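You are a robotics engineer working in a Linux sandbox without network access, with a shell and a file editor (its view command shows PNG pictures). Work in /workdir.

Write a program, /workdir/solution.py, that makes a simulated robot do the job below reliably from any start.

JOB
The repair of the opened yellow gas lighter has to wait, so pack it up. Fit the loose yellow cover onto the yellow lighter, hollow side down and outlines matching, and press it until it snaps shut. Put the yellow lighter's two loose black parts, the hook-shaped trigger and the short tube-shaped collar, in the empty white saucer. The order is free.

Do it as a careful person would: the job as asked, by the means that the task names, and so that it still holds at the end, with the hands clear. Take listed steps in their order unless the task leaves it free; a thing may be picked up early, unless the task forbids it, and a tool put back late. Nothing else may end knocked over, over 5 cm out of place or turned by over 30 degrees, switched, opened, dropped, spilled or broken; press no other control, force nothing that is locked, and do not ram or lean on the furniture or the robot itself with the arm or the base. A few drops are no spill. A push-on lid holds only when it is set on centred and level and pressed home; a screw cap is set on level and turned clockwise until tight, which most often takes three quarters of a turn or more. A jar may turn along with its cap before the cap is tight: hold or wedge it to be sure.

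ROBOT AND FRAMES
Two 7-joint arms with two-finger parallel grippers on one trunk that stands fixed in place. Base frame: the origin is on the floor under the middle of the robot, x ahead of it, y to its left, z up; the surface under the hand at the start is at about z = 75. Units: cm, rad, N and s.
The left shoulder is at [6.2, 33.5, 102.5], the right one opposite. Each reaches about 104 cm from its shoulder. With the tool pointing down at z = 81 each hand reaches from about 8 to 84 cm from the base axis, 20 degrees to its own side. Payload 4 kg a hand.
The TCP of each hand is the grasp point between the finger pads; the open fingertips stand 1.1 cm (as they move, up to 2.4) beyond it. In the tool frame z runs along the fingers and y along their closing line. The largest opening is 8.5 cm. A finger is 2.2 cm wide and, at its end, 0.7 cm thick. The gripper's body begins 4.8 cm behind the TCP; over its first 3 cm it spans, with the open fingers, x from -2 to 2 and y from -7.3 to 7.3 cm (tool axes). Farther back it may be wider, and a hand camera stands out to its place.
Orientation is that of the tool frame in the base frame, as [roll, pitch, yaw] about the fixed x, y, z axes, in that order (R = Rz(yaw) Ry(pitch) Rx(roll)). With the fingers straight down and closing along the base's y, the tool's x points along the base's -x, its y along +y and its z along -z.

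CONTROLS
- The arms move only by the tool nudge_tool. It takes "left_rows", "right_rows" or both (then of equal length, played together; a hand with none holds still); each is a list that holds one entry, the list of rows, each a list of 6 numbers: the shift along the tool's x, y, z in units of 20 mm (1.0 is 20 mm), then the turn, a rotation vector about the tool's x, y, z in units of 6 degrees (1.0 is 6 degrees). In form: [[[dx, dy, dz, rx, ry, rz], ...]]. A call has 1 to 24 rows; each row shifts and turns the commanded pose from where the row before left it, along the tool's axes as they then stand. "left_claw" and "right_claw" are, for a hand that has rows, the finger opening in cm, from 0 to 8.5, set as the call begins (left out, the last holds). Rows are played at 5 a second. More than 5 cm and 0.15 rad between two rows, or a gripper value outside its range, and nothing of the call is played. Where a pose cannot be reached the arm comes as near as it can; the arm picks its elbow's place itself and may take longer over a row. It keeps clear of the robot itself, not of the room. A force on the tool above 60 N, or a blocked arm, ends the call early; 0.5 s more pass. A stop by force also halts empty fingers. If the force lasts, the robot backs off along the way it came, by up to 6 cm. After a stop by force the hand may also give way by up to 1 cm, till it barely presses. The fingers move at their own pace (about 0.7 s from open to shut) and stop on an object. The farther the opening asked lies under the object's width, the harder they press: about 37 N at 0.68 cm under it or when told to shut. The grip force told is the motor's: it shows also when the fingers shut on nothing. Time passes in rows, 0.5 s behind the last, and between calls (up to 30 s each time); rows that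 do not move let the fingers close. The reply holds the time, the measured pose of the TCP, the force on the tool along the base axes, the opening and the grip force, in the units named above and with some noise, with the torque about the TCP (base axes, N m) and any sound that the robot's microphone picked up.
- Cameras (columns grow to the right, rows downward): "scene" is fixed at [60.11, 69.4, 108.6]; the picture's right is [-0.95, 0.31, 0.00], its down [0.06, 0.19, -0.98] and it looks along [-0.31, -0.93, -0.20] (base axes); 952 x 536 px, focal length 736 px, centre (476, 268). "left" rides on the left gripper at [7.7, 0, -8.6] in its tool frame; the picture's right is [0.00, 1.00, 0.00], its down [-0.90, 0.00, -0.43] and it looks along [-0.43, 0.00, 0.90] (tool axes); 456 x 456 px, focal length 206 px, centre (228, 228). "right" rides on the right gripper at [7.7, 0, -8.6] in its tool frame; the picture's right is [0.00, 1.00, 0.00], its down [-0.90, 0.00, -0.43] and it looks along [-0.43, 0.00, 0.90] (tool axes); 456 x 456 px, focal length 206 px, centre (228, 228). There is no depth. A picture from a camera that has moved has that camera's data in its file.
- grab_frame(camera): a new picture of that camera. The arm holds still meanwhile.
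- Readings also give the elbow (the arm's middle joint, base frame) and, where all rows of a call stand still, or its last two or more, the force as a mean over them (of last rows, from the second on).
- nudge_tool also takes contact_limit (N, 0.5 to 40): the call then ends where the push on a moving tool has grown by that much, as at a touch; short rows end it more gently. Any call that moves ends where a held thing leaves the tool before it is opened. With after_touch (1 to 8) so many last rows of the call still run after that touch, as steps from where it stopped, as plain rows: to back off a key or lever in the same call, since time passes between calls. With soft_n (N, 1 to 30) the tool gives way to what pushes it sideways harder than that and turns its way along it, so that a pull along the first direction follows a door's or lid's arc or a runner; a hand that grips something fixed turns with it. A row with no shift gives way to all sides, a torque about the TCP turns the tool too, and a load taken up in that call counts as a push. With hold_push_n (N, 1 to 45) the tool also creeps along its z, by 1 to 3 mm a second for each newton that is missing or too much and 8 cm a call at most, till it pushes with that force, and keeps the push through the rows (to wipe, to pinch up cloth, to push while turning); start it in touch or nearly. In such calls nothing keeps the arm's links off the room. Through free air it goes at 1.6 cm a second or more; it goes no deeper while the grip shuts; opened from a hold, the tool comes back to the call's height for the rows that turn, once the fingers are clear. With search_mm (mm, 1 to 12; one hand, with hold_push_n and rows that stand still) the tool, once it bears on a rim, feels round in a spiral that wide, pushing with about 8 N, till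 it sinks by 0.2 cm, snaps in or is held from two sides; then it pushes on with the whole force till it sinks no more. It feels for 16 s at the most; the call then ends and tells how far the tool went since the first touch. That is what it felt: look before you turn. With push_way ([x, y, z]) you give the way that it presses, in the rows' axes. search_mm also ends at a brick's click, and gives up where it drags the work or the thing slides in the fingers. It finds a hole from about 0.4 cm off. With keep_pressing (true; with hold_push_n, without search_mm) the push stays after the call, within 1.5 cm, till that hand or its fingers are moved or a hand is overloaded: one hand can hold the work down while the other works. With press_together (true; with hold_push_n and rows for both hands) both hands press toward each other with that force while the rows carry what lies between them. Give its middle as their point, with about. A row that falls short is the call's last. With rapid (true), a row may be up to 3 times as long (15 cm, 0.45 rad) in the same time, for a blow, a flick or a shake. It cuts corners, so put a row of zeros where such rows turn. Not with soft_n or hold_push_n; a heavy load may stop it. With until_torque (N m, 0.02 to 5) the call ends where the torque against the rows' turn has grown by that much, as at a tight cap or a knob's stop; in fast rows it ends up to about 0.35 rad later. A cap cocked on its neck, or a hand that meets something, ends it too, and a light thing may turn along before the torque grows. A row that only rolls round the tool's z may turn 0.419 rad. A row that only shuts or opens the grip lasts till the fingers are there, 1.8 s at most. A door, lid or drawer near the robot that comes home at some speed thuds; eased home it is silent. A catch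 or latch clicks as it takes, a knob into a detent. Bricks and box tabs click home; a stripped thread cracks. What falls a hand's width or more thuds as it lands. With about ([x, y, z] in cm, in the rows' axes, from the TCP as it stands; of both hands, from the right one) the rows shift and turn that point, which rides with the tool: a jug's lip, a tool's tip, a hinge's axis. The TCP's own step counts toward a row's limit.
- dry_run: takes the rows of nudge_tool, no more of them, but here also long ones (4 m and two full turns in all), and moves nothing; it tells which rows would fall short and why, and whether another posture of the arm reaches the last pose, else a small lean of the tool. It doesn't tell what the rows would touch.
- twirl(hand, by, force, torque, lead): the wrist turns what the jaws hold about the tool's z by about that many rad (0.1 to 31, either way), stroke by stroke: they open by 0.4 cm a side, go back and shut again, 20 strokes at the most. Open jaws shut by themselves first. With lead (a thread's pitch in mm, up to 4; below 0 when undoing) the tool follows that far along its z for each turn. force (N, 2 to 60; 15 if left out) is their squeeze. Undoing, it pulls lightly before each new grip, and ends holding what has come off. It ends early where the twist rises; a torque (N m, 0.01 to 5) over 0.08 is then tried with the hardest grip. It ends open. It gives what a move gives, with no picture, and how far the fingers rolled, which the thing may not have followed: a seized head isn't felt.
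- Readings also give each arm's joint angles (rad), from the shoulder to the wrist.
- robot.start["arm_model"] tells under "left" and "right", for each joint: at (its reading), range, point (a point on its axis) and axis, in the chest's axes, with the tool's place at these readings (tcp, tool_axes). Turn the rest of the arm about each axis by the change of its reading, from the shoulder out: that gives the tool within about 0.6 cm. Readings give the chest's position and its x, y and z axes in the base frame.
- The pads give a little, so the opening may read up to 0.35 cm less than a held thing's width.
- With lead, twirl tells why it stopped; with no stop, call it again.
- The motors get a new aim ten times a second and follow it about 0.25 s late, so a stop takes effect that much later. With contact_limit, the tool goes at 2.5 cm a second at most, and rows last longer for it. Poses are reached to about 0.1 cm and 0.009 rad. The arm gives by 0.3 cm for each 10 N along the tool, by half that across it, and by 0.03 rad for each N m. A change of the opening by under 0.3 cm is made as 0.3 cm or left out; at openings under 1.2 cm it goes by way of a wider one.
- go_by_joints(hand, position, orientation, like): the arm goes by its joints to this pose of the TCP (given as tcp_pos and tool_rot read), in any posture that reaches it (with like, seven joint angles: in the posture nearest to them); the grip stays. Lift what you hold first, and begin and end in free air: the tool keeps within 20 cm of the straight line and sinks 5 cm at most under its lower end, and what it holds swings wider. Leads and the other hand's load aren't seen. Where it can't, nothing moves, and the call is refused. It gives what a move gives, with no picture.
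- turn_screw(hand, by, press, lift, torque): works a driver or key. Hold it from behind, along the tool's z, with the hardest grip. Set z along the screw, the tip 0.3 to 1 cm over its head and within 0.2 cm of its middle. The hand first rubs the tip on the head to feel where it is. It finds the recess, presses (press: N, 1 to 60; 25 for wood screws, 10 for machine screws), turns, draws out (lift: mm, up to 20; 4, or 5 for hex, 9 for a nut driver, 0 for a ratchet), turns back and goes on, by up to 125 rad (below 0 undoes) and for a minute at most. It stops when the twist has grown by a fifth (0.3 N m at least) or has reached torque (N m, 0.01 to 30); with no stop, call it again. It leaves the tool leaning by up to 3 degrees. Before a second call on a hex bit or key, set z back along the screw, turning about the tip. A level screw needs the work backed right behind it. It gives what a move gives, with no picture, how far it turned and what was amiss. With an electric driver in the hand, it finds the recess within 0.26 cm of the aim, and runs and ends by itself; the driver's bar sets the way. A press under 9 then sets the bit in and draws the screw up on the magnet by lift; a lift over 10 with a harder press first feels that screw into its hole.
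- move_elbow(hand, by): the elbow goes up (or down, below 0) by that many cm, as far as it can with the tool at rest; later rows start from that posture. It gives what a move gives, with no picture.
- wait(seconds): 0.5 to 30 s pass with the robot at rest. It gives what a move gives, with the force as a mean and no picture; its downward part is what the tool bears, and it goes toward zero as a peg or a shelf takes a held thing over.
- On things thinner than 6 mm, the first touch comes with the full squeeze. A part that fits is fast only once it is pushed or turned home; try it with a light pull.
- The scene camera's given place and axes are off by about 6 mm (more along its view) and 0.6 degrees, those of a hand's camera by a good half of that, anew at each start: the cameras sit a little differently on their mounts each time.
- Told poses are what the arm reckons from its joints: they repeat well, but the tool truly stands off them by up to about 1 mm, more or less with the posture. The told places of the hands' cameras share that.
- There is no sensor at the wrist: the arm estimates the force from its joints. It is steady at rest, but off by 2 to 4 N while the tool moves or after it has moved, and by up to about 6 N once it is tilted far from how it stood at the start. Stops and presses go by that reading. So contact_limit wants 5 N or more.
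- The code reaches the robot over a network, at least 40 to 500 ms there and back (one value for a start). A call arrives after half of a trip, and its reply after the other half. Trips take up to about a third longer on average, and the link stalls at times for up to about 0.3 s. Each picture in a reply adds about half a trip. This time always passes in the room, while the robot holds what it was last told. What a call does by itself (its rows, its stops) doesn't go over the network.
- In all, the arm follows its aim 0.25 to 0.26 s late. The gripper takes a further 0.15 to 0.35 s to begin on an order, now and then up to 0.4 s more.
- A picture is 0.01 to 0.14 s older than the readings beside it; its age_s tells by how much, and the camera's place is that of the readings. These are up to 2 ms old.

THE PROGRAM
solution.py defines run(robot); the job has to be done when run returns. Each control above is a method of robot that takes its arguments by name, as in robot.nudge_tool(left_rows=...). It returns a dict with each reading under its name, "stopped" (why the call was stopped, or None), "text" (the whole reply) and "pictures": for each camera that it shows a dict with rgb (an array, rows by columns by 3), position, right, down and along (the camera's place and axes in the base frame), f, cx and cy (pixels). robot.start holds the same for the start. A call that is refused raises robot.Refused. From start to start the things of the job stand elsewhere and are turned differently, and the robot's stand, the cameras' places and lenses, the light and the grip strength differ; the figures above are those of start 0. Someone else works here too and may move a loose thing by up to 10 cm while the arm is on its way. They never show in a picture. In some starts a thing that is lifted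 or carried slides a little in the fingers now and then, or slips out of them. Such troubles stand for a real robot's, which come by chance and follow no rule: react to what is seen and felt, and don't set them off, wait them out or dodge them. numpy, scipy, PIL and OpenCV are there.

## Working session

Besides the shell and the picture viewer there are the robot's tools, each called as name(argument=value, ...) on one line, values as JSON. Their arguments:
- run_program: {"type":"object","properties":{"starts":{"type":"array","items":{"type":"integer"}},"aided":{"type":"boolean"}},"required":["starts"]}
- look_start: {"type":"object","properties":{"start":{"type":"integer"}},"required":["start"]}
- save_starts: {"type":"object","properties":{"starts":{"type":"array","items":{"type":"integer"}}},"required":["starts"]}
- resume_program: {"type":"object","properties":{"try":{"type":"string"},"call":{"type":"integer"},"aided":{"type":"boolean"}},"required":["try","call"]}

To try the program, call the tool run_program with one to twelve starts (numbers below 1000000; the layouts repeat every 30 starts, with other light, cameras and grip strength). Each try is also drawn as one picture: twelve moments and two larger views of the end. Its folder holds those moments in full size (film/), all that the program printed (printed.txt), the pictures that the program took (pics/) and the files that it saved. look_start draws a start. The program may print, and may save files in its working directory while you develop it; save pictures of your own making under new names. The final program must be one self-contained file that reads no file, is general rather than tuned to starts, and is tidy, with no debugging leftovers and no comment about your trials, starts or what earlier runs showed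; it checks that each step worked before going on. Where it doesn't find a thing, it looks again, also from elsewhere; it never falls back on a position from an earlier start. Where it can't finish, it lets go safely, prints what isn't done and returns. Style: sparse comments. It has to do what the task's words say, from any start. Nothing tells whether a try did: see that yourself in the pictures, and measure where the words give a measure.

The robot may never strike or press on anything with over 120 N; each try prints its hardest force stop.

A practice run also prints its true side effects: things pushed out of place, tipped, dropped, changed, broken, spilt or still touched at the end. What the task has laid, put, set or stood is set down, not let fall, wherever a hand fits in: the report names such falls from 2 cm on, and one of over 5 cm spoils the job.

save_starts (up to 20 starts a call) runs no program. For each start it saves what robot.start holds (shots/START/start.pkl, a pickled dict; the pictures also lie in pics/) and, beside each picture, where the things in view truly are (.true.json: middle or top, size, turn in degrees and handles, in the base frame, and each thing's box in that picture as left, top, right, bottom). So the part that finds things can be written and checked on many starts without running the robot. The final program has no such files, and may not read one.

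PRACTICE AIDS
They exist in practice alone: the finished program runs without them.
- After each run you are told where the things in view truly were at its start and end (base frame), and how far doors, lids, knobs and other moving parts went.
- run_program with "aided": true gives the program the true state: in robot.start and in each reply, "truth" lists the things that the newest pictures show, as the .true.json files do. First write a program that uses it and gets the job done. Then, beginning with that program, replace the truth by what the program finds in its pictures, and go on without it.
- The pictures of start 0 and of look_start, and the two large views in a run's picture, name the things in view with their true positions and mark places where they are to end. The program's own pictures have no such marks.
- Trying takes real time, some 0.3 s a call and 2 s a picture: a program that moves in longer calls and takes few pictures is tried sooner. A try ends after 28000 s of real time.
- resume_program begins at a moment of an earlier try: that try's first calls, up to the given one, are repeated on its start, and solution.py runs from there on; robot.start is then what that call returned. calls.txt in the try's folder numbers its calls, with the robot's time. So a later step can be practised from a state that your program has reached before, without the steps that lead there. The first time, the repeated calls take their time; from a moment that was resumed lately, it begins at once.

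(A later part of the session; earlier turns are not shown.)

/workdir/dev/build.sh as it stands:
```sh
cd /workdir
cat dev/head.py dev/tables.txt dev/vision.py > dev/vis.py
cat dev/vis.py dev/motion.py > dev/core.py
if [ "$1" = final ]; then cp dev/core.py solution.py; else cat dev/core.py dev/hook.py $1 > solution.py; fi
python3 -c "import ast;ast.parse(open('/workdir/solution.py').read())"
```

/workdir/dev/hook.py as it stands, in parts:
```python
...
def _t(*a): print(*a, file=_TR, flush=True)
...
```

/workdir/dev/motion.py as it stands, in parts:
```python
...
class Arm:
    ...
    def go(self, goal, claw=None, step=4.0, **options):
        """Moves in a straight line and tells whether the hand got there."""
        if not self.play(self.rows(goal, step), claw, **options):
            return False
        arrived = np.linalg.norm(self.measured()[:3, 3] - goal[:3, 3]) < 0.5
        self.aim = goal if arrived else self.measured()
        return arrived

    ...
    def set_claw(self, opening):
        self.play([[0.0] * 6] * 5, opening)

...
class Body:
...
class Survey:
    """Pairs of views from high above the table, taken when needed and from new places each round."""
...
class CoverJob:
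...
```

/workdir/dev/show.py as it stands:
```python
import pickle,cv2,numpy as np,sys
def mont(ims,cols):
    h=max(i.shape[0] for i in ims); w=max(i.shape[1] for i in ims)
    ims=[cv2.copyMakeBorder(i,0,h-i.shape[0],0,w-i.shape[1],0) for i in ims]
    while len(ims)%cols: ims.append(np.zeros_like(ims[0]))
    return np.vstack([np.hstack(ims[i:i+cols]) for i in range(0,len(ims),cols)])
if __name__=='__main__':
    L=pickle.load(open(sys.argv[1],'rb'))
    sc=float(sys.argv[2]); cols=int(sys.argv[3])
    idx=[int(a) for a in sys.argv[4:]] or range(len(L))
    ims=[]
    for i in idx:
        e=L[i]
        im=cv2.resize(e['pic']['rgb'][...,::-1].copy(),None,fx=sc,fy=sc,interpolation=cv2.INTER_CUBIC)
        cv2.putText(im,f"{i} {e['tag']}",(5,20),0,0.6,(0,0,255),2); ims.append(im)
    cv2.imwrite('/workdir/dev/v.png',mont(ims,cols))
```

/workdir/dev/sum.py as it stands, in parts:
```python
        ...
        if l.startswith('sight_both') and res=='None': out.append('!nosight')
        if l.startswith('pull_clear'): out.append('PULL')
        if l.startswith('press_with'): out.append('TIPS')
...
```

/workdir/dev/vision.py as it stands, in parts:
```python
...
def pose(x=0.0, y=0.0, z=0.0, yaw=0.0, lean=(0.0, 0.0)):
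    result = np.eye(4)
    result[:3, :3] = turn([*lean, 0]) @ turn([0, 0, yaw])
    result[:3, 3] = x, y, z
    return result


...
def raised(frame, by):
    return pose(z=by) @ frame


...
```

```bash
cd /workdir; python3 dev/sum.py 013; grep -h -B1 -A1 "left the tool" runs/013_start*/trace.txt | cut -c1-200
```

```text
2 CL gap0.24 p22 SNAP [] trR!MISS [] trR [t] coR [ct] pics 28
5 CL gap0.13 p22 SNAP [] trR [t] coR [ct] pics 26
6 CL gap0.20 p22 p30 SNAP TIPS [] x trR [t] !short coR!MISS [t] coR [ct] pics 36
7 CL !SLIP !nosight CL gap0.28 p22 SNAP [] trR [t] coR [ct] pics 33
9 CL gap0.22 p22 SNAP [] trR [t] coR [ct] pics 26
10 CL gap0.26 p22 SNAP [] trR!MISS [] x trR [t] coR [ct] pics 29
go (left <42.92 18.40 80.30 y-90.0 l0.0,0.0>) {'step': '1'} -> True t60 z80.33 o4.20 g32 F[0.2, -0.5, 0.2]   
go (left <34.28 -11.47 80.30 y50.1 l0.0,0.0>) {'step': '3'} -> False t63 z80.37 o0.00 g14 F[0.3, 0.2, -0.3] the held thing left the tool; th  
sight_both ()  -> None | left  rise0.10
```

```bash
cd /workdir; for s in 6 10; do echo == $s; awk '/^find/{p=1} p' runs/013_start$s/trace.txt | grep -v "^see_parts" | grep -B14 -A12 "^pick.*False" | cut -c1-200; done; grep -n "^go.*-> False" runs/013_start6/trace.txt | grep -v contact_limit | cut -c1-200
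```

```text
== 6
choose_grip ( collar <73.39 -1.58 75.85 y12.0 l0.0,0.0>)  -> (right <73.10 -1.64 77.39 y12.0 l3.6,-16.8> 3.30 0) 
go (right <73.10 -1.64 82.50 y12.0 l3.6,-16.8> 8.50 4.00)  -> True t214 z82.59 o8.52 g0 F[-0.6, -0.7, 0.9]   
look 31 <73.20 -1.70 82.58 y11.7 l3.4,-17.0>
confirm_parts (#31 collar [73.39 -1.58])  -> ((<73.69 -1.48 75.85 y6.0 l0.0,0.0>) #) 
choose_grip ( collar <73.69 -1.48 75.85 y6.0 l0.0,0.0> #)  -> (right <73.39 -1.51 77.39 y6.0 l1.8,-17.1> 3.30 0) 
find ( collar)  -> (right <73.39 -1.51 77.39 y6.0 l1.8,-17.1> 3.30 0) 
go (right <73.39 -1.51 82.50 y6.0 l1.8,-17.1>) {'claw': '3.30'} -> True t217 z82.53 o3.36 g0 F[-1.1, 0.4, -0.2]   
go (right <73.39 -1.51 79.54 y6.0 l1.8,-17.1>)  -> True t218 z79.79 o3.36 g0 F[-0.6, 0.7, 1.4]   lig[41.4, 9.2, 75.7]/12.0/0
go (right <73.39 -1.51 76.74 y6.0 l1.8,-17.1>) {'step': '0.14', 'contact_limit': '5.00'} -> False t223 z77.67 o3.36 g0 F[-1.1, -0.6, 1.6] the force on the tool changed by  lig[41.4, 9.2, 75.7]/12.0/0
go (right <73.39 -1.51 77.85 y6.0 l1.8,-17.1>)  -> True t224 z77.75 o3.36 g0 F[-0.4, 0.0, -0.1]   lig[41.4, 9.2, 75.7]/12.0/0
set_claw (right 0)  -> None t226 z77.76 o1.68 g38 F[-0.4, 0.1, -0.1]   lig[41.4, 9.2, 75.7]/12.0/0
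go (right <73.39 -1.51 81.25 y6.0 l1.8,-17.1>) {'step': '1'} -> True t228 z81.26 o1.68 g0 F[-1.2, -0.5, -0.2]   
set_claw (right 2.88)  -> None t230 z81.17 o2.88 g0 F[-1.1, -0.3, -0.1]   
go (right <73.39 -1.51 82.50 y6.0 l1.8,-17.1>)  -> True t232 z82.54 o2.88 g0 F[-1.7, -0.2, -0.9]   
pick ( collar right <73.39 -1.51 77.39 y6.0 l1.8,-17.1> 3.30 0)  -> False 
go (right <36.65 -16.61 91.00 y29.0 l0.0,0.0> 8.50 4.00)  -> True t236 z90.96 o8.52 g0 F[-0.6, -0.2, 1.1]   
look 32 <36.71 -16.60 90.94 y28.9 l-0.2,-0.0>
see_saucers (#32 [ 40.15 -14.67] 12 0.65)  -> ((0.97 <40.15 -14.67 77.00 y0.0 l0.0,0.0>)) 
parts_in_saucer (#32 <40.15 -14.67 77.00 y0.0 l0.0,0.0>)  -> {'trigger'} 
choose_grip ( collar <73.39 -1.51 75.00 y6.0 l0.0,0.0>)  -> (right <73.09 -1.54 77.39 y6.0 l1.8,-17.1> 3.30 0) 
go (right <73.09 -1.54 82.50 y6.0 l1.8,-17.1> 8.50 4.00)  -> True t240 z82.56 o8.52 g0 F[-0.7, -0.7, -0.6]   
look 33 <73.11 -1.60 82.58 y5.8 l2.0,-16.9>
confirm_parts (#33 collar [73.39 -1.51])  -> ((<74.09 -1.51 75.85 y6.0 l0.0,0.0>) #) 
choose_grip ( collar <74.09 -1.51 75.85 y6.0 l0.0,0.0> #)  -> (right <73.79 -1.54 77.39 y6.0 l1.8,-17.1> 3.30 0) 
find ( collar)  -> (right <73.79 -1.54 77.39 y6.0 l1.8,-17.1> 3.30 0) 
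go (right <73.79 -1.54 82.50 y6.0 l1.8,-17.1>) {'claw': '3.30'} -> True t243 z82.52 o3.29 g0 F[-1.9, -0.6, -0.1]   
go (right <73.79 -1.54 79.54 y6.0 l1.8,-17.1>)  -> True t244 z79.84 o3.29 g0 F[-1.4, 0.1, 1.0]   lig[41.4, 9.2, 75.7]/12.0/0
== 10
find ( trigger)  -> (right <38.59 0.83 77.40 y-36.0 l0.0,0.0> 4.60 0) 
go (right <38.59 0.83 82.50 y-36.0 l0.0,0.0>) {'claw': '4.60'} -> True t101 z82.55 o4.64 g0 F[0.8, 0.8, -0.8]   
go (right <38.59 0.83 79.16 y-36.0 l0.0,0.0>)  -> True t102 z79.19 o4.64 g0 F[-1.1, 0.0, -0.5]   lig[38.1, 15.5, 75.7]/0.0/0 cov[32.5, 15.5, 76.4]/0.0/0
go (right <38.59 0.83 76.36 y-36.0 l0.0,0.0>) {'step': '0.14', 'contact_limit': '5.00'} -> False t106 z77.15 o4.64 g0 F[1.5, 0.7, 1.9] the force on the tool changed by  lig[38.1, 15.5, 75.7]/0.0/0 cov
go (right <38.59 0.83 77.44 y-36.0 l0.0,0.0>)  -> True t107 z77.41 o4.64 g0 F[0.7, 1.1, 1.5]   lig[38.1, 15.5, 75.7]/0.0/0 cov[32.5, 15.5, 76.4]/0.0/0
set_claw (right 0)  -> None t109 z77.43 o0.00 g35 F[0.3, 1.3, 1.4]   lig[38.1, 15.5, 75.7]/0.0/0 cov[32.5, 15.5, 76.4]/0.0/0
set_claw (right 1.20)  -> None t112 z77.43 o1.21 g0 F[0.5, 1.2, 1.2]   lig[38.1, 15.5, 75.7]/0.0/0 cov[32.5, 15.5, 76.4]/0.0/0
go (right <38.59 0.83 82.50 y-36.0 l0.0,0.0>)  -> True t113 z82.56 o1.21 g0 F[-1.9, 1.1, 0.5]   
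pick ( trigger right <38.59 0.83 77.40 y-36.0 l0.0,0.0> 4.60 0)  -> False 
go (right <33.30 -29.94 91.00 y7.5 l0.0,0.0> 8.50 4.00)  -> True t115 z91.03 o8.52 g0 F[-1.0, 2.4, -0.1]   
look 14 <33.09 -30.19 91.01 y7.0 l-0.3,-0.2>
see_saucers (#14 [ 37.27 -29.42] 12 0.65)  -> ((0.99 <37.27 -29.42 77.00 y0.0 l0.0,0.0>)) 
parts_in_saucer (#14 <37.27 -29.42 77.00 y0.0 l0.0,0.0>)  -> set() 
choose_grip ( trigger <38.59 0.83 75.00 y-36.0 l0.0,0.0>)  -> (right <38.59 0.83 77.40 y-36.0 l0.0,0.0> 4.60 0) 
go (right <38.59 0.83 82.50 y-36.0 l0.0,0.0> 8.50 4.00)  -> True t118 z82.59 o8.52 g0 F[1.6, 0.6, 0.6]   
look 15 <38.45 0.91 82.55 y-35.8 l-0.0,0.2>
confirm_parts (#15 trigger [38.59  0.83])  -> (() #) 
go (right <35.85 -2.08 90.00 y46.7 l0.0,0.0> 8.50 4.00)  -> True t122 z90.04 o8.52 g0 F[0.1, 0.8, -1.1]   
look 16 <35.96 -2.07 90.04 y46.8 l-0.0,-0.2>
confirm_parts (#16 trigger [38.59  0.83])  -> ((<32.09 -1.47 75.40 y-30.0 l0.0,0.0>) #) 
choose_grip ( trigger <32.09 -1.47 75.40 y-30.0 l0.0,0.0> #)  -> (right <32.09 -1.47 77.40 y-30.0 l0.0,0.0> 4.60 0) 
140:go (left <35.00 5.00 105.00 y-34.4 l0.0,0.0> 8.50 4.00)  -> False t189 z104.73 o8.52 g0 F[-1.1, 0.7, 0.6]   
```

```bash
cd /workdir; cat > dev/x2.py <<'E'
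_drops = [(-2.9, 4.7, 0), (-2.9, -4.7, 0), (-2.2, 3.6, 0), (-2.2, -3.6, 0), (-1.6, 2.6, 0), (-1.6, -2.6, 0), (-1, 1.6, 0), (-1, -1.6, 0), (0, 3, -0.7), (-.4, .6, 0)]
_lc = CoverJob.lower_cover
def _drop(self, held):
    if not _drops: return _lc(self, held)
    x, y, a = _drops.pop(0); _t('DROP', x, y, a)
    arm = self.arm
    arm.go(raised(self.lighter @ pose(x, y, yaw=a) @ np.linalg.inv(held), 1.1 + abs(y) / 6.5), step=1.5)
    arm.set_claw(5.5)
    return False
CoverJob.lower_cover = _drop
def run(robot):
    body = Body(robot); survey = Survey(body); job = CoverJob(body, survey)
    try:
        for _ in range(2):
            r = job.run(); print(r)
            if r or job.cover is None: break
    finally: _pk.dump(_LOG, open('log.pkl', 'wb'))
E
sh dev/build.sh dev/x2.py; sed -i "s/^        if l.startswith('pull_clear')/        if l.startswith('DROP'): out.append('\\\\n   '+l)\n&/" dev/sum.py; grep -n DROP dev/sum.py
```

```text
9:        if l.startswith('DROP'): out.append('\n   '+l)
```

run_program(starts=[0,8], aided=true)

```text
start 0: the program ran to its end; ended at 577 s after 295 calls; force stops 0; side effects: none; picture: runs/014_start0/film.png
truly, at the start (base frame, cm): gas lighter middle [38.1, -4.5, 75.7], turned 0.0 degrees; lighter trigger middle [35.8, -18.5, 75.4], turned -128.0 degrees; parts saucer middle [38.7, -46.5, 76.0], turned -93.0 degrees; lighter collar middle [69.0, -16.6, 75.9], turned -174.0 degrees; ignition wire middle [35.5, -4.2, 76.1]; yellow lighter igniter button middle [32.7, -3.9, 75.9], slid to -0.0 (shut 0.0, open 0.4); gas hose middle [34.8, -4.5, 75.6]; lighter cover middle [37.5, 8.7, 75.5], turned -90.0 degrees; can cap middle [75.0, -58.0, 91.1], turned 110.0 degrees; nozzle insulator middle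 [58.7, -10.5, 75.4], turned -62.0 degrees; candle snuffer middle [53.6, -66.6, 76.6], turned -78.0 degrees; lace mat middle [65.0, -5.0, 75.0], its own corners [[52.6, 12.3, 75.0], [52.6, -22.3, 75.0], [77.4, -22.3, 75.0], [77.4, 12.3, 75.0]], 100% lying open; butane can middle [75.0, -58.0, 82.8], turned 110.0 degrees; tape roll middle [62.2, 19.5, 76.3], turned -70.0 degrees; small screwdriver middle [62.5, -15.7, 75.8], turned 51.0 degrees; sponge middle [63.0, -71.0, 76.6]
truly, at the end (base frame, cm): gas lighter middle [38.5, -4.2, 75.7], turned -3.0 degrees; lighter trigger middle [35.8, -18.5, 75.4], turned -128.0 degrees; parts saucer middle [38.7, -46.5, 76.0], turned -93.0 degrees; lighter collar middle [69.0, -16.6, 75.9], turned -174.0 degrees; nozzle insulator middle [58.7, -10.5, 75.4], turned -62.0 degrees; lace mat middle [65.0, -5.0, 75.0], its own corners [[52.6, 12.3, 75.0], [52.6, -22.3, 75.0], [77.4, -22.3, 75.0], [77.4, 12.3, 75.0]], 100% lying open; small screwdriver middle [62.5, -15.7, 75.8], turned 51.0 degrees; tape roll middle [62.2, 19.5, 76.3], turned -70.0 degrees; lighter cover middle [32.5, -3.4, 76.6], turned -4.0 degrees; spare slide catch middle [76.0, -2.6, 75.3], turned 16.0 degrees; pliers middle [54.8, 41.3, 75.8], turned -22.0 degrees; tweezers middle [55.5, 32.6, 75.4], turned -8.0 degrees; tweezer arm middle [55.0, 33.1, 75.4], turned to -0.0 degrees (shut 0.0, open 4.0); tape tile middle [68.5, 27.5, 75.1], turned -82.0 degrees
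truly, parts that move: yellow lighter igniter button slides from 0 (shut) to 4 (open) mm: -0 at the start, -0 to -0 on the way, -0 at the end; tweezer arm turns from 0 (shut) to 4 (open) degrees: -0 at the start, -0 to -0 on the way, -0 at the end; yellow lighter flame lever turns from -14 (shut) to 14 (open) degrees: 0 at the start, 0 to 0 on the way, 0 at the end; yellow lighter gas lever slides from 0 (shut) to 4 (open) mm: -0 at the start, -0 to -0 on the way, -0 at the end
False

start 8: the program ran to its end; ended at 514 s after 270 calls; force stops 0; side effects: none; picture: runs/014_start8/film.png
truly, at the start (base frame, cm): gas lighter middle [49.0, 1.9, 75.7], turned 45.0 degrees; lighter trigger middle [31.7, -5.4, 75.4], turned 126.0 degrees; parts saucer middle [49.2, -28.7, 76.0], turned 57.0 degrees; lighter collar middle [74.0, -1.6, 75.9], turned -174.0 degrees; lighter cover middle [42.5, 23.7, 75.5], turned -90.0 degrees; tape roll middle [67.2, 34.5, 76.3], turned -70.0 degrees; yellow lighter flame lever middle [44.9, -4.6, 75.9], turned to 0.0 degrees (shut -14.0, open 14.0); yellow lighter gas lever middle [44.6, -3.0, 76.1], slid to -0.0 (shut 0.0, open 0.4); lace mat middle [70.0, 10.0, 75.0], its own corners [[57.6, 27.3, 75.0], [57.6, -7.4, 75.0], [82.4, -7.4, 75.0], [82.4, 27.3, 75.0]], 100% lying open; nozzle insulator middle [63.7, 4.5, 75.4], turned -62.0 degrees; tweezers middle [60.5, 47.6, 75.4], turned -8.0 degrees; tweezer arm middle [60.0, 48.1, 75.4], turned to -0.0 degrees (shut 0.0, open 4.0); yellow lighter igniter button middle [44.7, -1.5, 75.9], slid to -0.0 (shut 0.0, open 0.4); gas hose middle [46.6, -0.5, 75.6]; ignition wire middle [46.9, 0.3, 76.1]; tape tile middle [73.5, 42.5, 75.1], turned -82.0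 degrees
truly, at the end (base frame, cm): gas lighter middle [48.3, 3.0, 75.7], turned 40.0 degrees; lighter trigger middle [28.3, -4.7, 75.4], turned -138.0 degrees; parts saucer middle [49.2, -28.7, 76.0], turned 57.0 degrees; lighter collar middle [74.0, -1.6, 75.9], turned -174.0 degrees; lighter cover middle [44.0, -0.6, 76.4], turned 40.0 degrees; ignition wire middle [46.1, 1.5, 75.9]; gas hose middle [45.7, 0.8, 75.6]; nozzle insulator middle [63.7, 4.5, 75.4], turned -62.0 degrees; small screwdriver middle [67.5, -0.7, 75.8], turned 51.0 degrees; lace mat middle [70.0, 10.0, 75.0], its own corners [[57.6, 27.3, 75.0], [57.6, -7.4, 75.0], [82.4, -7.4, 75.0], [82.4, 27.3, 75.0]], 100% lying open; candle snuffer middle [58.6, -51.7, 76.6], turned -78.0 degrees; tape roll middle [67.2, 34.5, 76.3], turned -70.0 degrees; spare slide catch middle [81.0, 12.4, 75.3], turned 16.0 degrees
truly, parts that move: yellow lighter flame lever turns from -14 (shut) to 14 (open) degrees: 0 at the start, 0 to 0 on the way, 0 at the end; yellow lighter gas lever slides from 0 (shut) to 4 (open) mm: -0 at the start, -0 to -0 on the way, -0 at the end; tweezer arm turns from 0 (shut) to 4 (open) degrees: -0 at the start, -0 to -0 on the way, -0 at the end; yellow lighter igniter button slides from 0 (shut) to 4 (open) mm: -0 at the start, -0 to -0 on the way, -0 at the end
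True
```

```bash
cd /workdir; python3 dev/sum.py 014; tail -32 runs/014_start0/trace.txt | grep -v "^go\|^look" | cut -c1-200 | head -5; awk '/^DROP -1 1.6/{p=1} p' runs/014_start0/trace.txt | head -60 | cut -c1-220
```

```text
0 CL 
   DROP -2.9 4.7 0 PULL CL 
   DROP -2.9 -4.7 0 PULL CL 
   DROP -2.2 3.6 0 PULL CL 
   DROP -2.2 -3.6 0 PULL CL 
   DROP -1.6 2.6 0 PULL CL 
   DROP -1.6 -2.6 0 CL 
   DROP -1 1.6 0 PULL CL 
   DROP -1 -1.6 0 PULL CL 
   DROP 0 3 -0.7 CL 
   DROP -0.4 0.6 0 pics 58
8 CL 
   DROP -2.9 4.7 0 PULL CL 
   DROP -2.9 -4.7 0 PULL CL 
   DROP -2.2 3.6 0 PULL CL 
   DROP -2.2 -3.6 0 PULL CL 
   DROP -1.6 2.6 0 PULL CL 
   DROP -1.6 -2.6 0 PULL CL 
   DROP -1 1.6 0 PULL CL 
   DROP -1 -1.6 0 PULL CL 
   DROP 0 3 -0.7 CL 
   DROP -0.4 0.6 0 CL gap0.24 p22 SNAP pics 41
see_shells (#47 cover [36.02  4.3 ] 32)  -> ((1.77 <32.99 -3.62 76.45 y-3.8 l0.0,0.1>)) 
see_shells (#46 cover [36.02  4.3 ] 32)  -> () 
see_shells (#49 cover [ 36.05 -33.58] 32)  -> ((1.13 <32.40 -4.18 76.07 y-2.5 l0.1,-0.0>)) 
see_shells (#48 cover [ 36.05 -33.58] 32)  -> () 
see_shells (#51 cover [ 53.6  -17.72] 32)  -> ((1.36 <32.49 -3.66 75.70 y-4.3 l0.0,-0.0>) (0.96 <33.27 -3.71 75.92 y-4.9 l-0.0,0.1>)) 
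DROP -1 1.6 0
go (left <32.42 -3.08 79.47 y-2.9 l-0.2,-0.2>) {'step': '1.50'} -> True t359 z79.54 o4.20 g37 F[-0.4, -1.1, -1.1]   lig[38.3, -4.9, 75.7]/-3.0/0 cov[31.7, -3.0, 77.7]/-3.0/2
set_claw (left 5.50)  -> None t362 z79.54 o5.48 g0 F[-0.2, -1.2, -1.0]   lig[38.3, -4.9, 75.7]/-3.0/0 cov[31.8, -3.0, 76.2]/1.0/21
go (left <32.42 -3.08 80.30 y-2.9 l-0.2,-0.2>) {'step': '1'} -> True t363 z80.36 o5.48 g0 F[-1.2, -1.3, -1.2]   
set_claw (left 6.68)  -> None t365 z80.37 o6.69 g0 F[-1.2, -1.1, -1.1]   
go (left <32.42 -3.08 82.50 y-2.9 l-0.2,-0.2>)  -> True t366 z82.58 o6.69 g0 F[0.3, 0.4, 0.2]   
go (left <32.43 -3.09 82.50 y-2.9 l0.0,0.0> 8.50 4.00)  -> True t367 z82.52 o8.51 g0 F[-1.1, -1.0, -0.4]   
look 29 <32.40 -3.10 82.51 y-2.7 l-0.1,-0.5>
see_shells (#29 cover [32.03 -3.07] 12) {'spread': '(0.80 0.10 0.10)'} -> ((1.29 <31.94 -3.16 75.77 y1.0 l-20.9,-0.6>)) 
take_sighting ( <31.94 -3.16 75.77 y1.0 l-20.9,-0.6>)  -> None | left  rise-0.33
clearance ( <32.32 -2.35 77.87 y1.0 l-20.9,-0.6> 4.20 5.60)  -> -0.23 | left  rise-0.33
clearance ( <34.26 -4.36 78.67 y5.3 l0.0,0.0> 1.15 2.25)  -> 0.35 | left  rise-0.33
clearance ( <34.21 -1.18 77.46 y1.0 l0.0,0.0> 0.35 1.45)  -> -0.85 | left  rise-0.33
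go (left <34.26 -4.36 80.67 y5.3 l0.0,0.0>) {'claw': '2.25'} -> True t370 z80.65 o2.24 g0 F[-1.0, 0.1, 0.1]   
go (left <34.26 -4.36 78.07 y5.3 l0.0,0.0>) {'step': '0.12', 'contact_limit': '5.00'} -> False t375 z78.26 o2.29 g0 F[-0.2, -0.7, 3.5] the force on the tool changed by  lig[38.3, -4.9, 75.7]/-3.0/0 cov[31.8, -3.0, 76.2]/
go (left <34.26 -4.36 78.34 y5.3 l0.0,0.0>)  -> True t376 z78.39 o2.29 g0 F[-1.3, 1.5, 1.7]   lig[38.3, -4.9, 75.7]/-3.0/0 cov[31.8, -3.0, 76.2]/1.0/21
set_claw (left 0)  -> None t379 z78.40 o1.17 g37 F[-1.4, 1.6, 1.6]   lig[38.3, -5.0, 75.7]/-3.0/0 cov[31.8, -2.9, 77.1]/1.0/6
go (left <34.26 -4.36 80.30 y5.3 l0.0,0.0>) {'step': '1'} -> True t380 z80.33 o1.17 g36 F[-0.5, -1.0, -1.8]   
go (left <36.47 6.27 80.30 y-85.3 l0.0,0.0>) {'step': '3'} -> True t383 z80.31 o1.17 g37 F[0.1, -1.8, 0.0]   
go (left <36.47 6.27 76.00 y-85.3 l0.0,0.0>) {'step': '0.20', 'contact_limit': '5.00'} -> False t387 z77.41 o1.17 g37 F[-1.6, -1.2, 1.0] the force on the tool changed by  lig[38.3, -5.0, 75.7]/-3.0/0 cov[37.7, 8.8, 76.1]
set_claw (left 2.37)  -> None t390 z77.41 o2.40 g0 F[-1.4, -1.0, 0.7]   lig[38.3, -5.0, 75.7]/-3.0/0 cov[37.7, 8.8, 75.5]/-89.0/0
go (left <36.40 6.29 82.50 y-85.1 l-0.1,-0.1>)  -> True t391 z82.55 o2.40 g0 F[0.1, -0.3, -0.8]   
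pull_clear ()  -> None | left  rise-0.33
go (left <37.72 8.19 82.50 y-89.7 l0.0,0.0> 8.50 4.00)  -> True t393 z82.53 o8.51 g0 F[1.5, -0.5, 0.3]   
look 30 <37.77 8.07 82.53 y-89.6 l-0.3,-0.1>
see_shells (#30 cover [37.72  8.59] 12) {'spread': '(0.80 0.10 0.10)'} -> ((1.93 <37.94 8.66 74.98 y-89.3 l0.3,-1.1>) (0.92 <38.04 7.07 75.44 y-88.9 l7.2,14.2>)) 
take_sighting ( <37.94 8.66 74.98 y-89.3 l0.3,-1.1>)  -> None | left  rise-0.31
clearance ( <37.94 8.26 77.25 y-89.3 l0.0,0.0> 4.20 5.60)  -> 0.03 | left  rise-0.31
go (left <37.94 8.26 78.85 y-89.3 l0.0,0.0>) {'claw': '5.60'} -> True t395 z78.83 o5.63 g0 F[0.4, 0.9, -0.6]   lig[38.3, -5.0, 75.7]/-3.0/0 cov[37.7, 8.8, 75.5]/-89.0/0
go (left <37.94 8.26 76.05 y-89.3 l0.0,0.0>) {'step': '0.12', 'contact_limit': '5.00'} -> False t400 z76.98 o5.63 g0 F[-2.0, -1.1, 1.5] the force on the tool changed by  lig[38.3, -5.0, 75.7]/-3.0/0 cov[37.7, 8.8, 75.5]/
go (left <37.94 8.26 77.22 y-89.3 l0.0,0.0>)  -> True t401 z77.22 o5.63 g0 F[-0.2, 0.3, -0.3]   lig[38.3, -5.0, 75.7]/-3.0/0 cov[37.7, 8.8, 75.5]/-89.0/0
set_claw (left 0)  -> None t403 z77.29 o4.20 g37 F[-1.5, 0.1, 0.0]   lig[38.3, -5.0, 75.7]/-3.0/0 cov[37.8, 8.8, 75.5]/-89.0/0
pick ()  -> True | left  rise-0.31
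go (left <37.94 8.26 80.30 y-89.3 l0.0,0.0>) {'step': '1'} -> True t404 z80.32 o4.20 g36 F[-0.6, -0.7, 0.8]   
go (left <29.51 2.03 80.30 y-3.0 l0.0,0.0>) {'step': '3'} -> True t408 z80.31 o4.20 g36 F[1.8, 1.0, 0.3]   
look 31 <29.72 1.82 80.25 y-2.9 l0.1,-0.1>
see_shells (#31 cover [29.33  1.85] 2 78.00)  -> ((1.19 <29.25 1.89 78.05 y-2.5 l0.0,-0.1>)) 
held_cover ( #31)  -> <-0.48 0.03 -2.19 y0.3 l0.1,-0.1> | left  rise-0.31
see_shells (#31 lighter [32.75 -4.66] 12) {'spread': '(0.07 0.01 0.01)'} -> ((1.41 <32.79 -4.77 75.91 y-3.1 l-0.1,0.0>)) 
sight_both ()  -> <-0.48 0.03 -2.19 y0.3 l0.1,-0.1> | left  rise-0.31
DROP -1 -1.6 0
go (left <32.18 -6.37 79.45 y-3.4 l-0.1,0.1>) {'step': '1.50'} -> True t411 z79.40 o4.20 g37 F[-0.6, 1.0, 0.7]   lig[38.3, -5.0, 75.7]/-3.0/0 cov[31.5, -6.2, 77.6]/-3.0/0
set_claw (left 5.50)  -> None t413 z79.43 o5.48 g0 F[-0.3, 0.8, 0.7]   lig[38.3, -5.0, 75.7]/-3.0/0 cov[31.4, -6.5, 76.3]/-8.0/25
go (left <32.18 -6.37 80.30 y-3.4 l-0.1,0.1>) {'step': '1'} -> True t414 z80.32 o5.48 g0 F[-0.7, -0.3, -2.5]   
set_claw (left 6.68)  -> None t416 z80.34 o6.71 g0 F[-0.4, 0.6, 1.0]   
go (left <32.18 -6.37 82.50 y-3.4 l-0.1,0.1>)  -> True t417 z82.54 o6.69 g0 F[0.3, -1.3, -0.3]   
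go (left <32.18 -6.38 82.50 y-3.4 l0.0,0.0> 8.50 4.00)  -> True t419 z82.54 o8.47 g0 F[0.3, -0.3, -0.4]   
look 32 <32.19 -6.35 82.53 y-3.3 l-0.0,-0.1>
see_shells (#32 cover [31.78 -6.35] 12) {'spread': '(0.80 0.10 0.10)'} -> ((1.35 <31.51 -6.37 75.88 y-7.7 l24.6,-2.4>)) 
take_sighting ( <31.51 -6.37 75.88 y-7.7 l24.6,-2.4>)  -> None | left  rise-0.31
clearance ( <31.82 -7.36 77.92 y-7.7 l24.6,-2.4> 4.20 5.60)  -> -0.36 | left  rise-0.31
clearance ( <33.62 -7.87 77.70 y-3.5 l0.0,0.0> 1.15 2.25)  -> -0.62 | left  rise-0.31
clearance ( <34.06 -4.81 79.12 y-7.7 l0.0,0.0> 0.35 1.45)  -> 0.80 | left  rise-0.31
go (left <34.06 -4.81 81.12 y-7.7 l0.0,0.0>) {'claw': '1.45'} -> True t422 z81.10 o1.47 g0 F[-1.4, -1.4, 0.2]   
go (left <34.06 -4.81 78.52 y-7.7 l0.0,0.0>) {'step': '0.12', 'contact_limit': '5.00'} -> True t427 z78.58 o1.47 g0 F[-1.2, -1.4, 4.7]   lig[38.3, -5.0, 75.7]/-3.0/0 cov[31.4, -6.5, 76.3]/-8.0/25
set_claw (left 0)  -> None t430 z78.59 o0.35 g32 F[-1.1, -0.1, 2.6]   lig[38.3, -4.4, 75.7]/-2.0/0 cov[31.4, -6.3, 77.2]/-9.0/7
go (left <34.06 -4.81 80.30 y-7.7 l0.0,0.0>) {'step': '1'} -> True t431 z80.23 o0.35 g32 F[-0.7, -0.6, -0.3]   
go (left <39.87 6.27 80.30 y-89.9 l0.0,0.0>) {'step': '3'} -> True t434 z80.28 o0.33 g32 F[-2.0, -2.4, 0.1]   
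go (left <39.87 6.27 76.00 y-89.9 l0.0,0.0>) {'step': '0.20', 'contact_limit': '5.00'} -> False t438 z77.43 o0.33 g32 F[-1.5, -0.2, 1.7] the force on the tool changed by  lig[38.3, -4.4, 75.7]/-3.0/0 cov[37.6, 8.7, 76.0]
set_claw (left 1.53)  -> None t440 z77.44 o1.61 g0 F[-0.6, -1.4, 1.8]   lig[38.3, -4.4, 75.7]/-3.0/0 cov[37.6, 8.7, 75.5]/-90.0/0
```

```bash
cd /workdir; awk '/^DROP -0.4 0.6/{p=1} p' runs/014_start0/trace.txt | grep -v "^go" | head -60 | cut -c1-220; python3 dev/show.py runs/014_start0/log.pkl 1.3 2 38 39
```

```text
DROP -0.4 0.6 0
set_claw (left 5.50)  -> None t487 z79.22 o5.57 g0 F[-0.6, 0.4, 0.1]   lig[38.5, -4.2, 75.7]/-3.0/0 cov[32.5, -3.4, 76.6]/-4.0/9
set_claw (left 6.77)  -> None t491 z80.24 o6.75 g0 F[-0.9, -0.2, -0.8]   
look 37 <33.03 -3.43 82.42 y-2.4 l0.1,0.3>
see_shells (#37 cover [32.51 -3.42] 12) {'spread': '(0.80 0.10 0.10)'} -> () 
look 38 <30.10 -0.27 91.07 y-54.7 l0.1,-0.0>
see_shells (#38 cover [32.51 -3.42] 16) {'spread': '(0.80 0.10 0.10)'} -> () 
look 39 <34.95 23.00 105.01 y34.3 l0.2,-0.3>
look 40 <35.00 31.11 105.03 y34.2 l-0.1,-0.2>
look 41 <34.85 -15.10 105.09 y34.2 l0.1,-0.4>
look 42 <34.97 -7.00 104.97 y34.6 l0.2,0.2>
look 43 <50.99 0.97 104.94 y35.5 l0.0,-17.4>
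look 44 <50.95 9.10 104.95 y35.5 l-0.2,-17.2>
see_shells (#40 cover [35.9  23.68] 32)  -> () 
see_shells (#39 cover [35.9  23.68] 32)  -> () 
see_shells (#42 cover [ 35.98 -14.34] 32)  -> ((1.67 <32.06 -3.94 75.21 y-4.0 l-0.0,0.0>)) 
see_shells (#41 cover [ 35.98 -14.34] 32)  -> () 
see_shells (#44 cover [53.53  1.71] 32)  -> ((1.66 <32.38 -3.80 75.72 y-3.6 l-0.0,0.1>) (0.98 <30.56 -4.44 74.41 y-4.4 l-0.0,-0.1>)) 
see_shells (#43 cover [53.53  1.71] 32)  -> ((1.45 <32.30 -3.95 75.32 y-3.5 l-0.0,0.0>)) 
look 45 <29.77 -7.00 91.11 y48.7 l-0.0,0.0>
see_shells (#45 cover [32.3  -3.95] 16) {'spread': '(0.80 0.10 0.10)'} -> () 
look 46 <35.13 4.93 104.91 y-34.5 l-0.1,0.6>
look 47 <34.89 12.86 105.02 y-34.2 l0.2,-0.0>
look 48 <34.97 -32.84 104.91 y-34.3 l0.1,0.1>
look 49 <34.97 -25.10 105.03 y-34.4 l-0.0,0.1>
look 50 <51.09 -16.97 104.96 y-35.8 l0.0,-17.2>
look 51 <50.96 -8.98 105.02 y-35.3 l-0.1,-17.2>
see_shells (#47 cover [36.02  4.3 ] 32)  -> ((1.77 <32.99 -3.62 76.45 y-3.8 l0.0,0.1>)) 
see_shells (#46 cover [36.02  4.3 ] 32)  -> () 
see_shells (#49 cover [ 36.05 -33.58] 32)  -> ((1.13 <32.40 -4.18 76.07 y-2.5 l0.1,-0.0>)) 
see_shells (#48 cover [ 36.05 -33.58] 32)  -> () 
see_shells (#51 cover [ 53.6  -17.72] 32)  -> ((1.36 <32.49 -3.66 75.70 y-4.3 l0.0,-0.0>) (0.96 <33.27 -3.71 75.92 y-4.9 l-0.0,0.1>)) 
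see_shells (#50 cover [ 53.6  -17.72] 32)  -> () 
look 52 <38.04 14.23 102.96 y-0.0 l-0.2,-0.2>
look 53 <38.05 21.93 103.09 y0.0 l0.0,0.1>
look 54 <37.99 -24.10 102.96 y-0.0 l0.2,-0.1>
look 55 <37.98 -15.99 103.02 y-0.1 l-0.0,0.0>
look 56 <54.00 -7.89 103.01 y-0.1 l-0.0,-17.3>
look 57 <53.97 0.01 102.89 y-0.1 l-0.1,-17.2>
see_shells (#53 cover [39.19 14.24] 32)  -> () 
see_shells (#52 cover [39.19 14.24] 32)  -> ((1.65 <32.97 -3.48 76.45 y-3.7 l0.0,0.1>)) 
see_shells (#55 cover [ 39.32 -24.09] 32)  -> () 
see_shells (#54 cover [ 39.32 -24.09] 32)  -> () 
see_shells (#57 cover [56.75 -7.9 ] 32)  -> ((1.50 <32.05 -3.67 75.45 y-3.3 l-0.0,0.0>)) 
see_shells (#56 cover [56.75 -7.9 ] 32)  -> ((1.31 <31.24 -3.33 74.23 y-3.8 l-0.0,0.0>)) 
```

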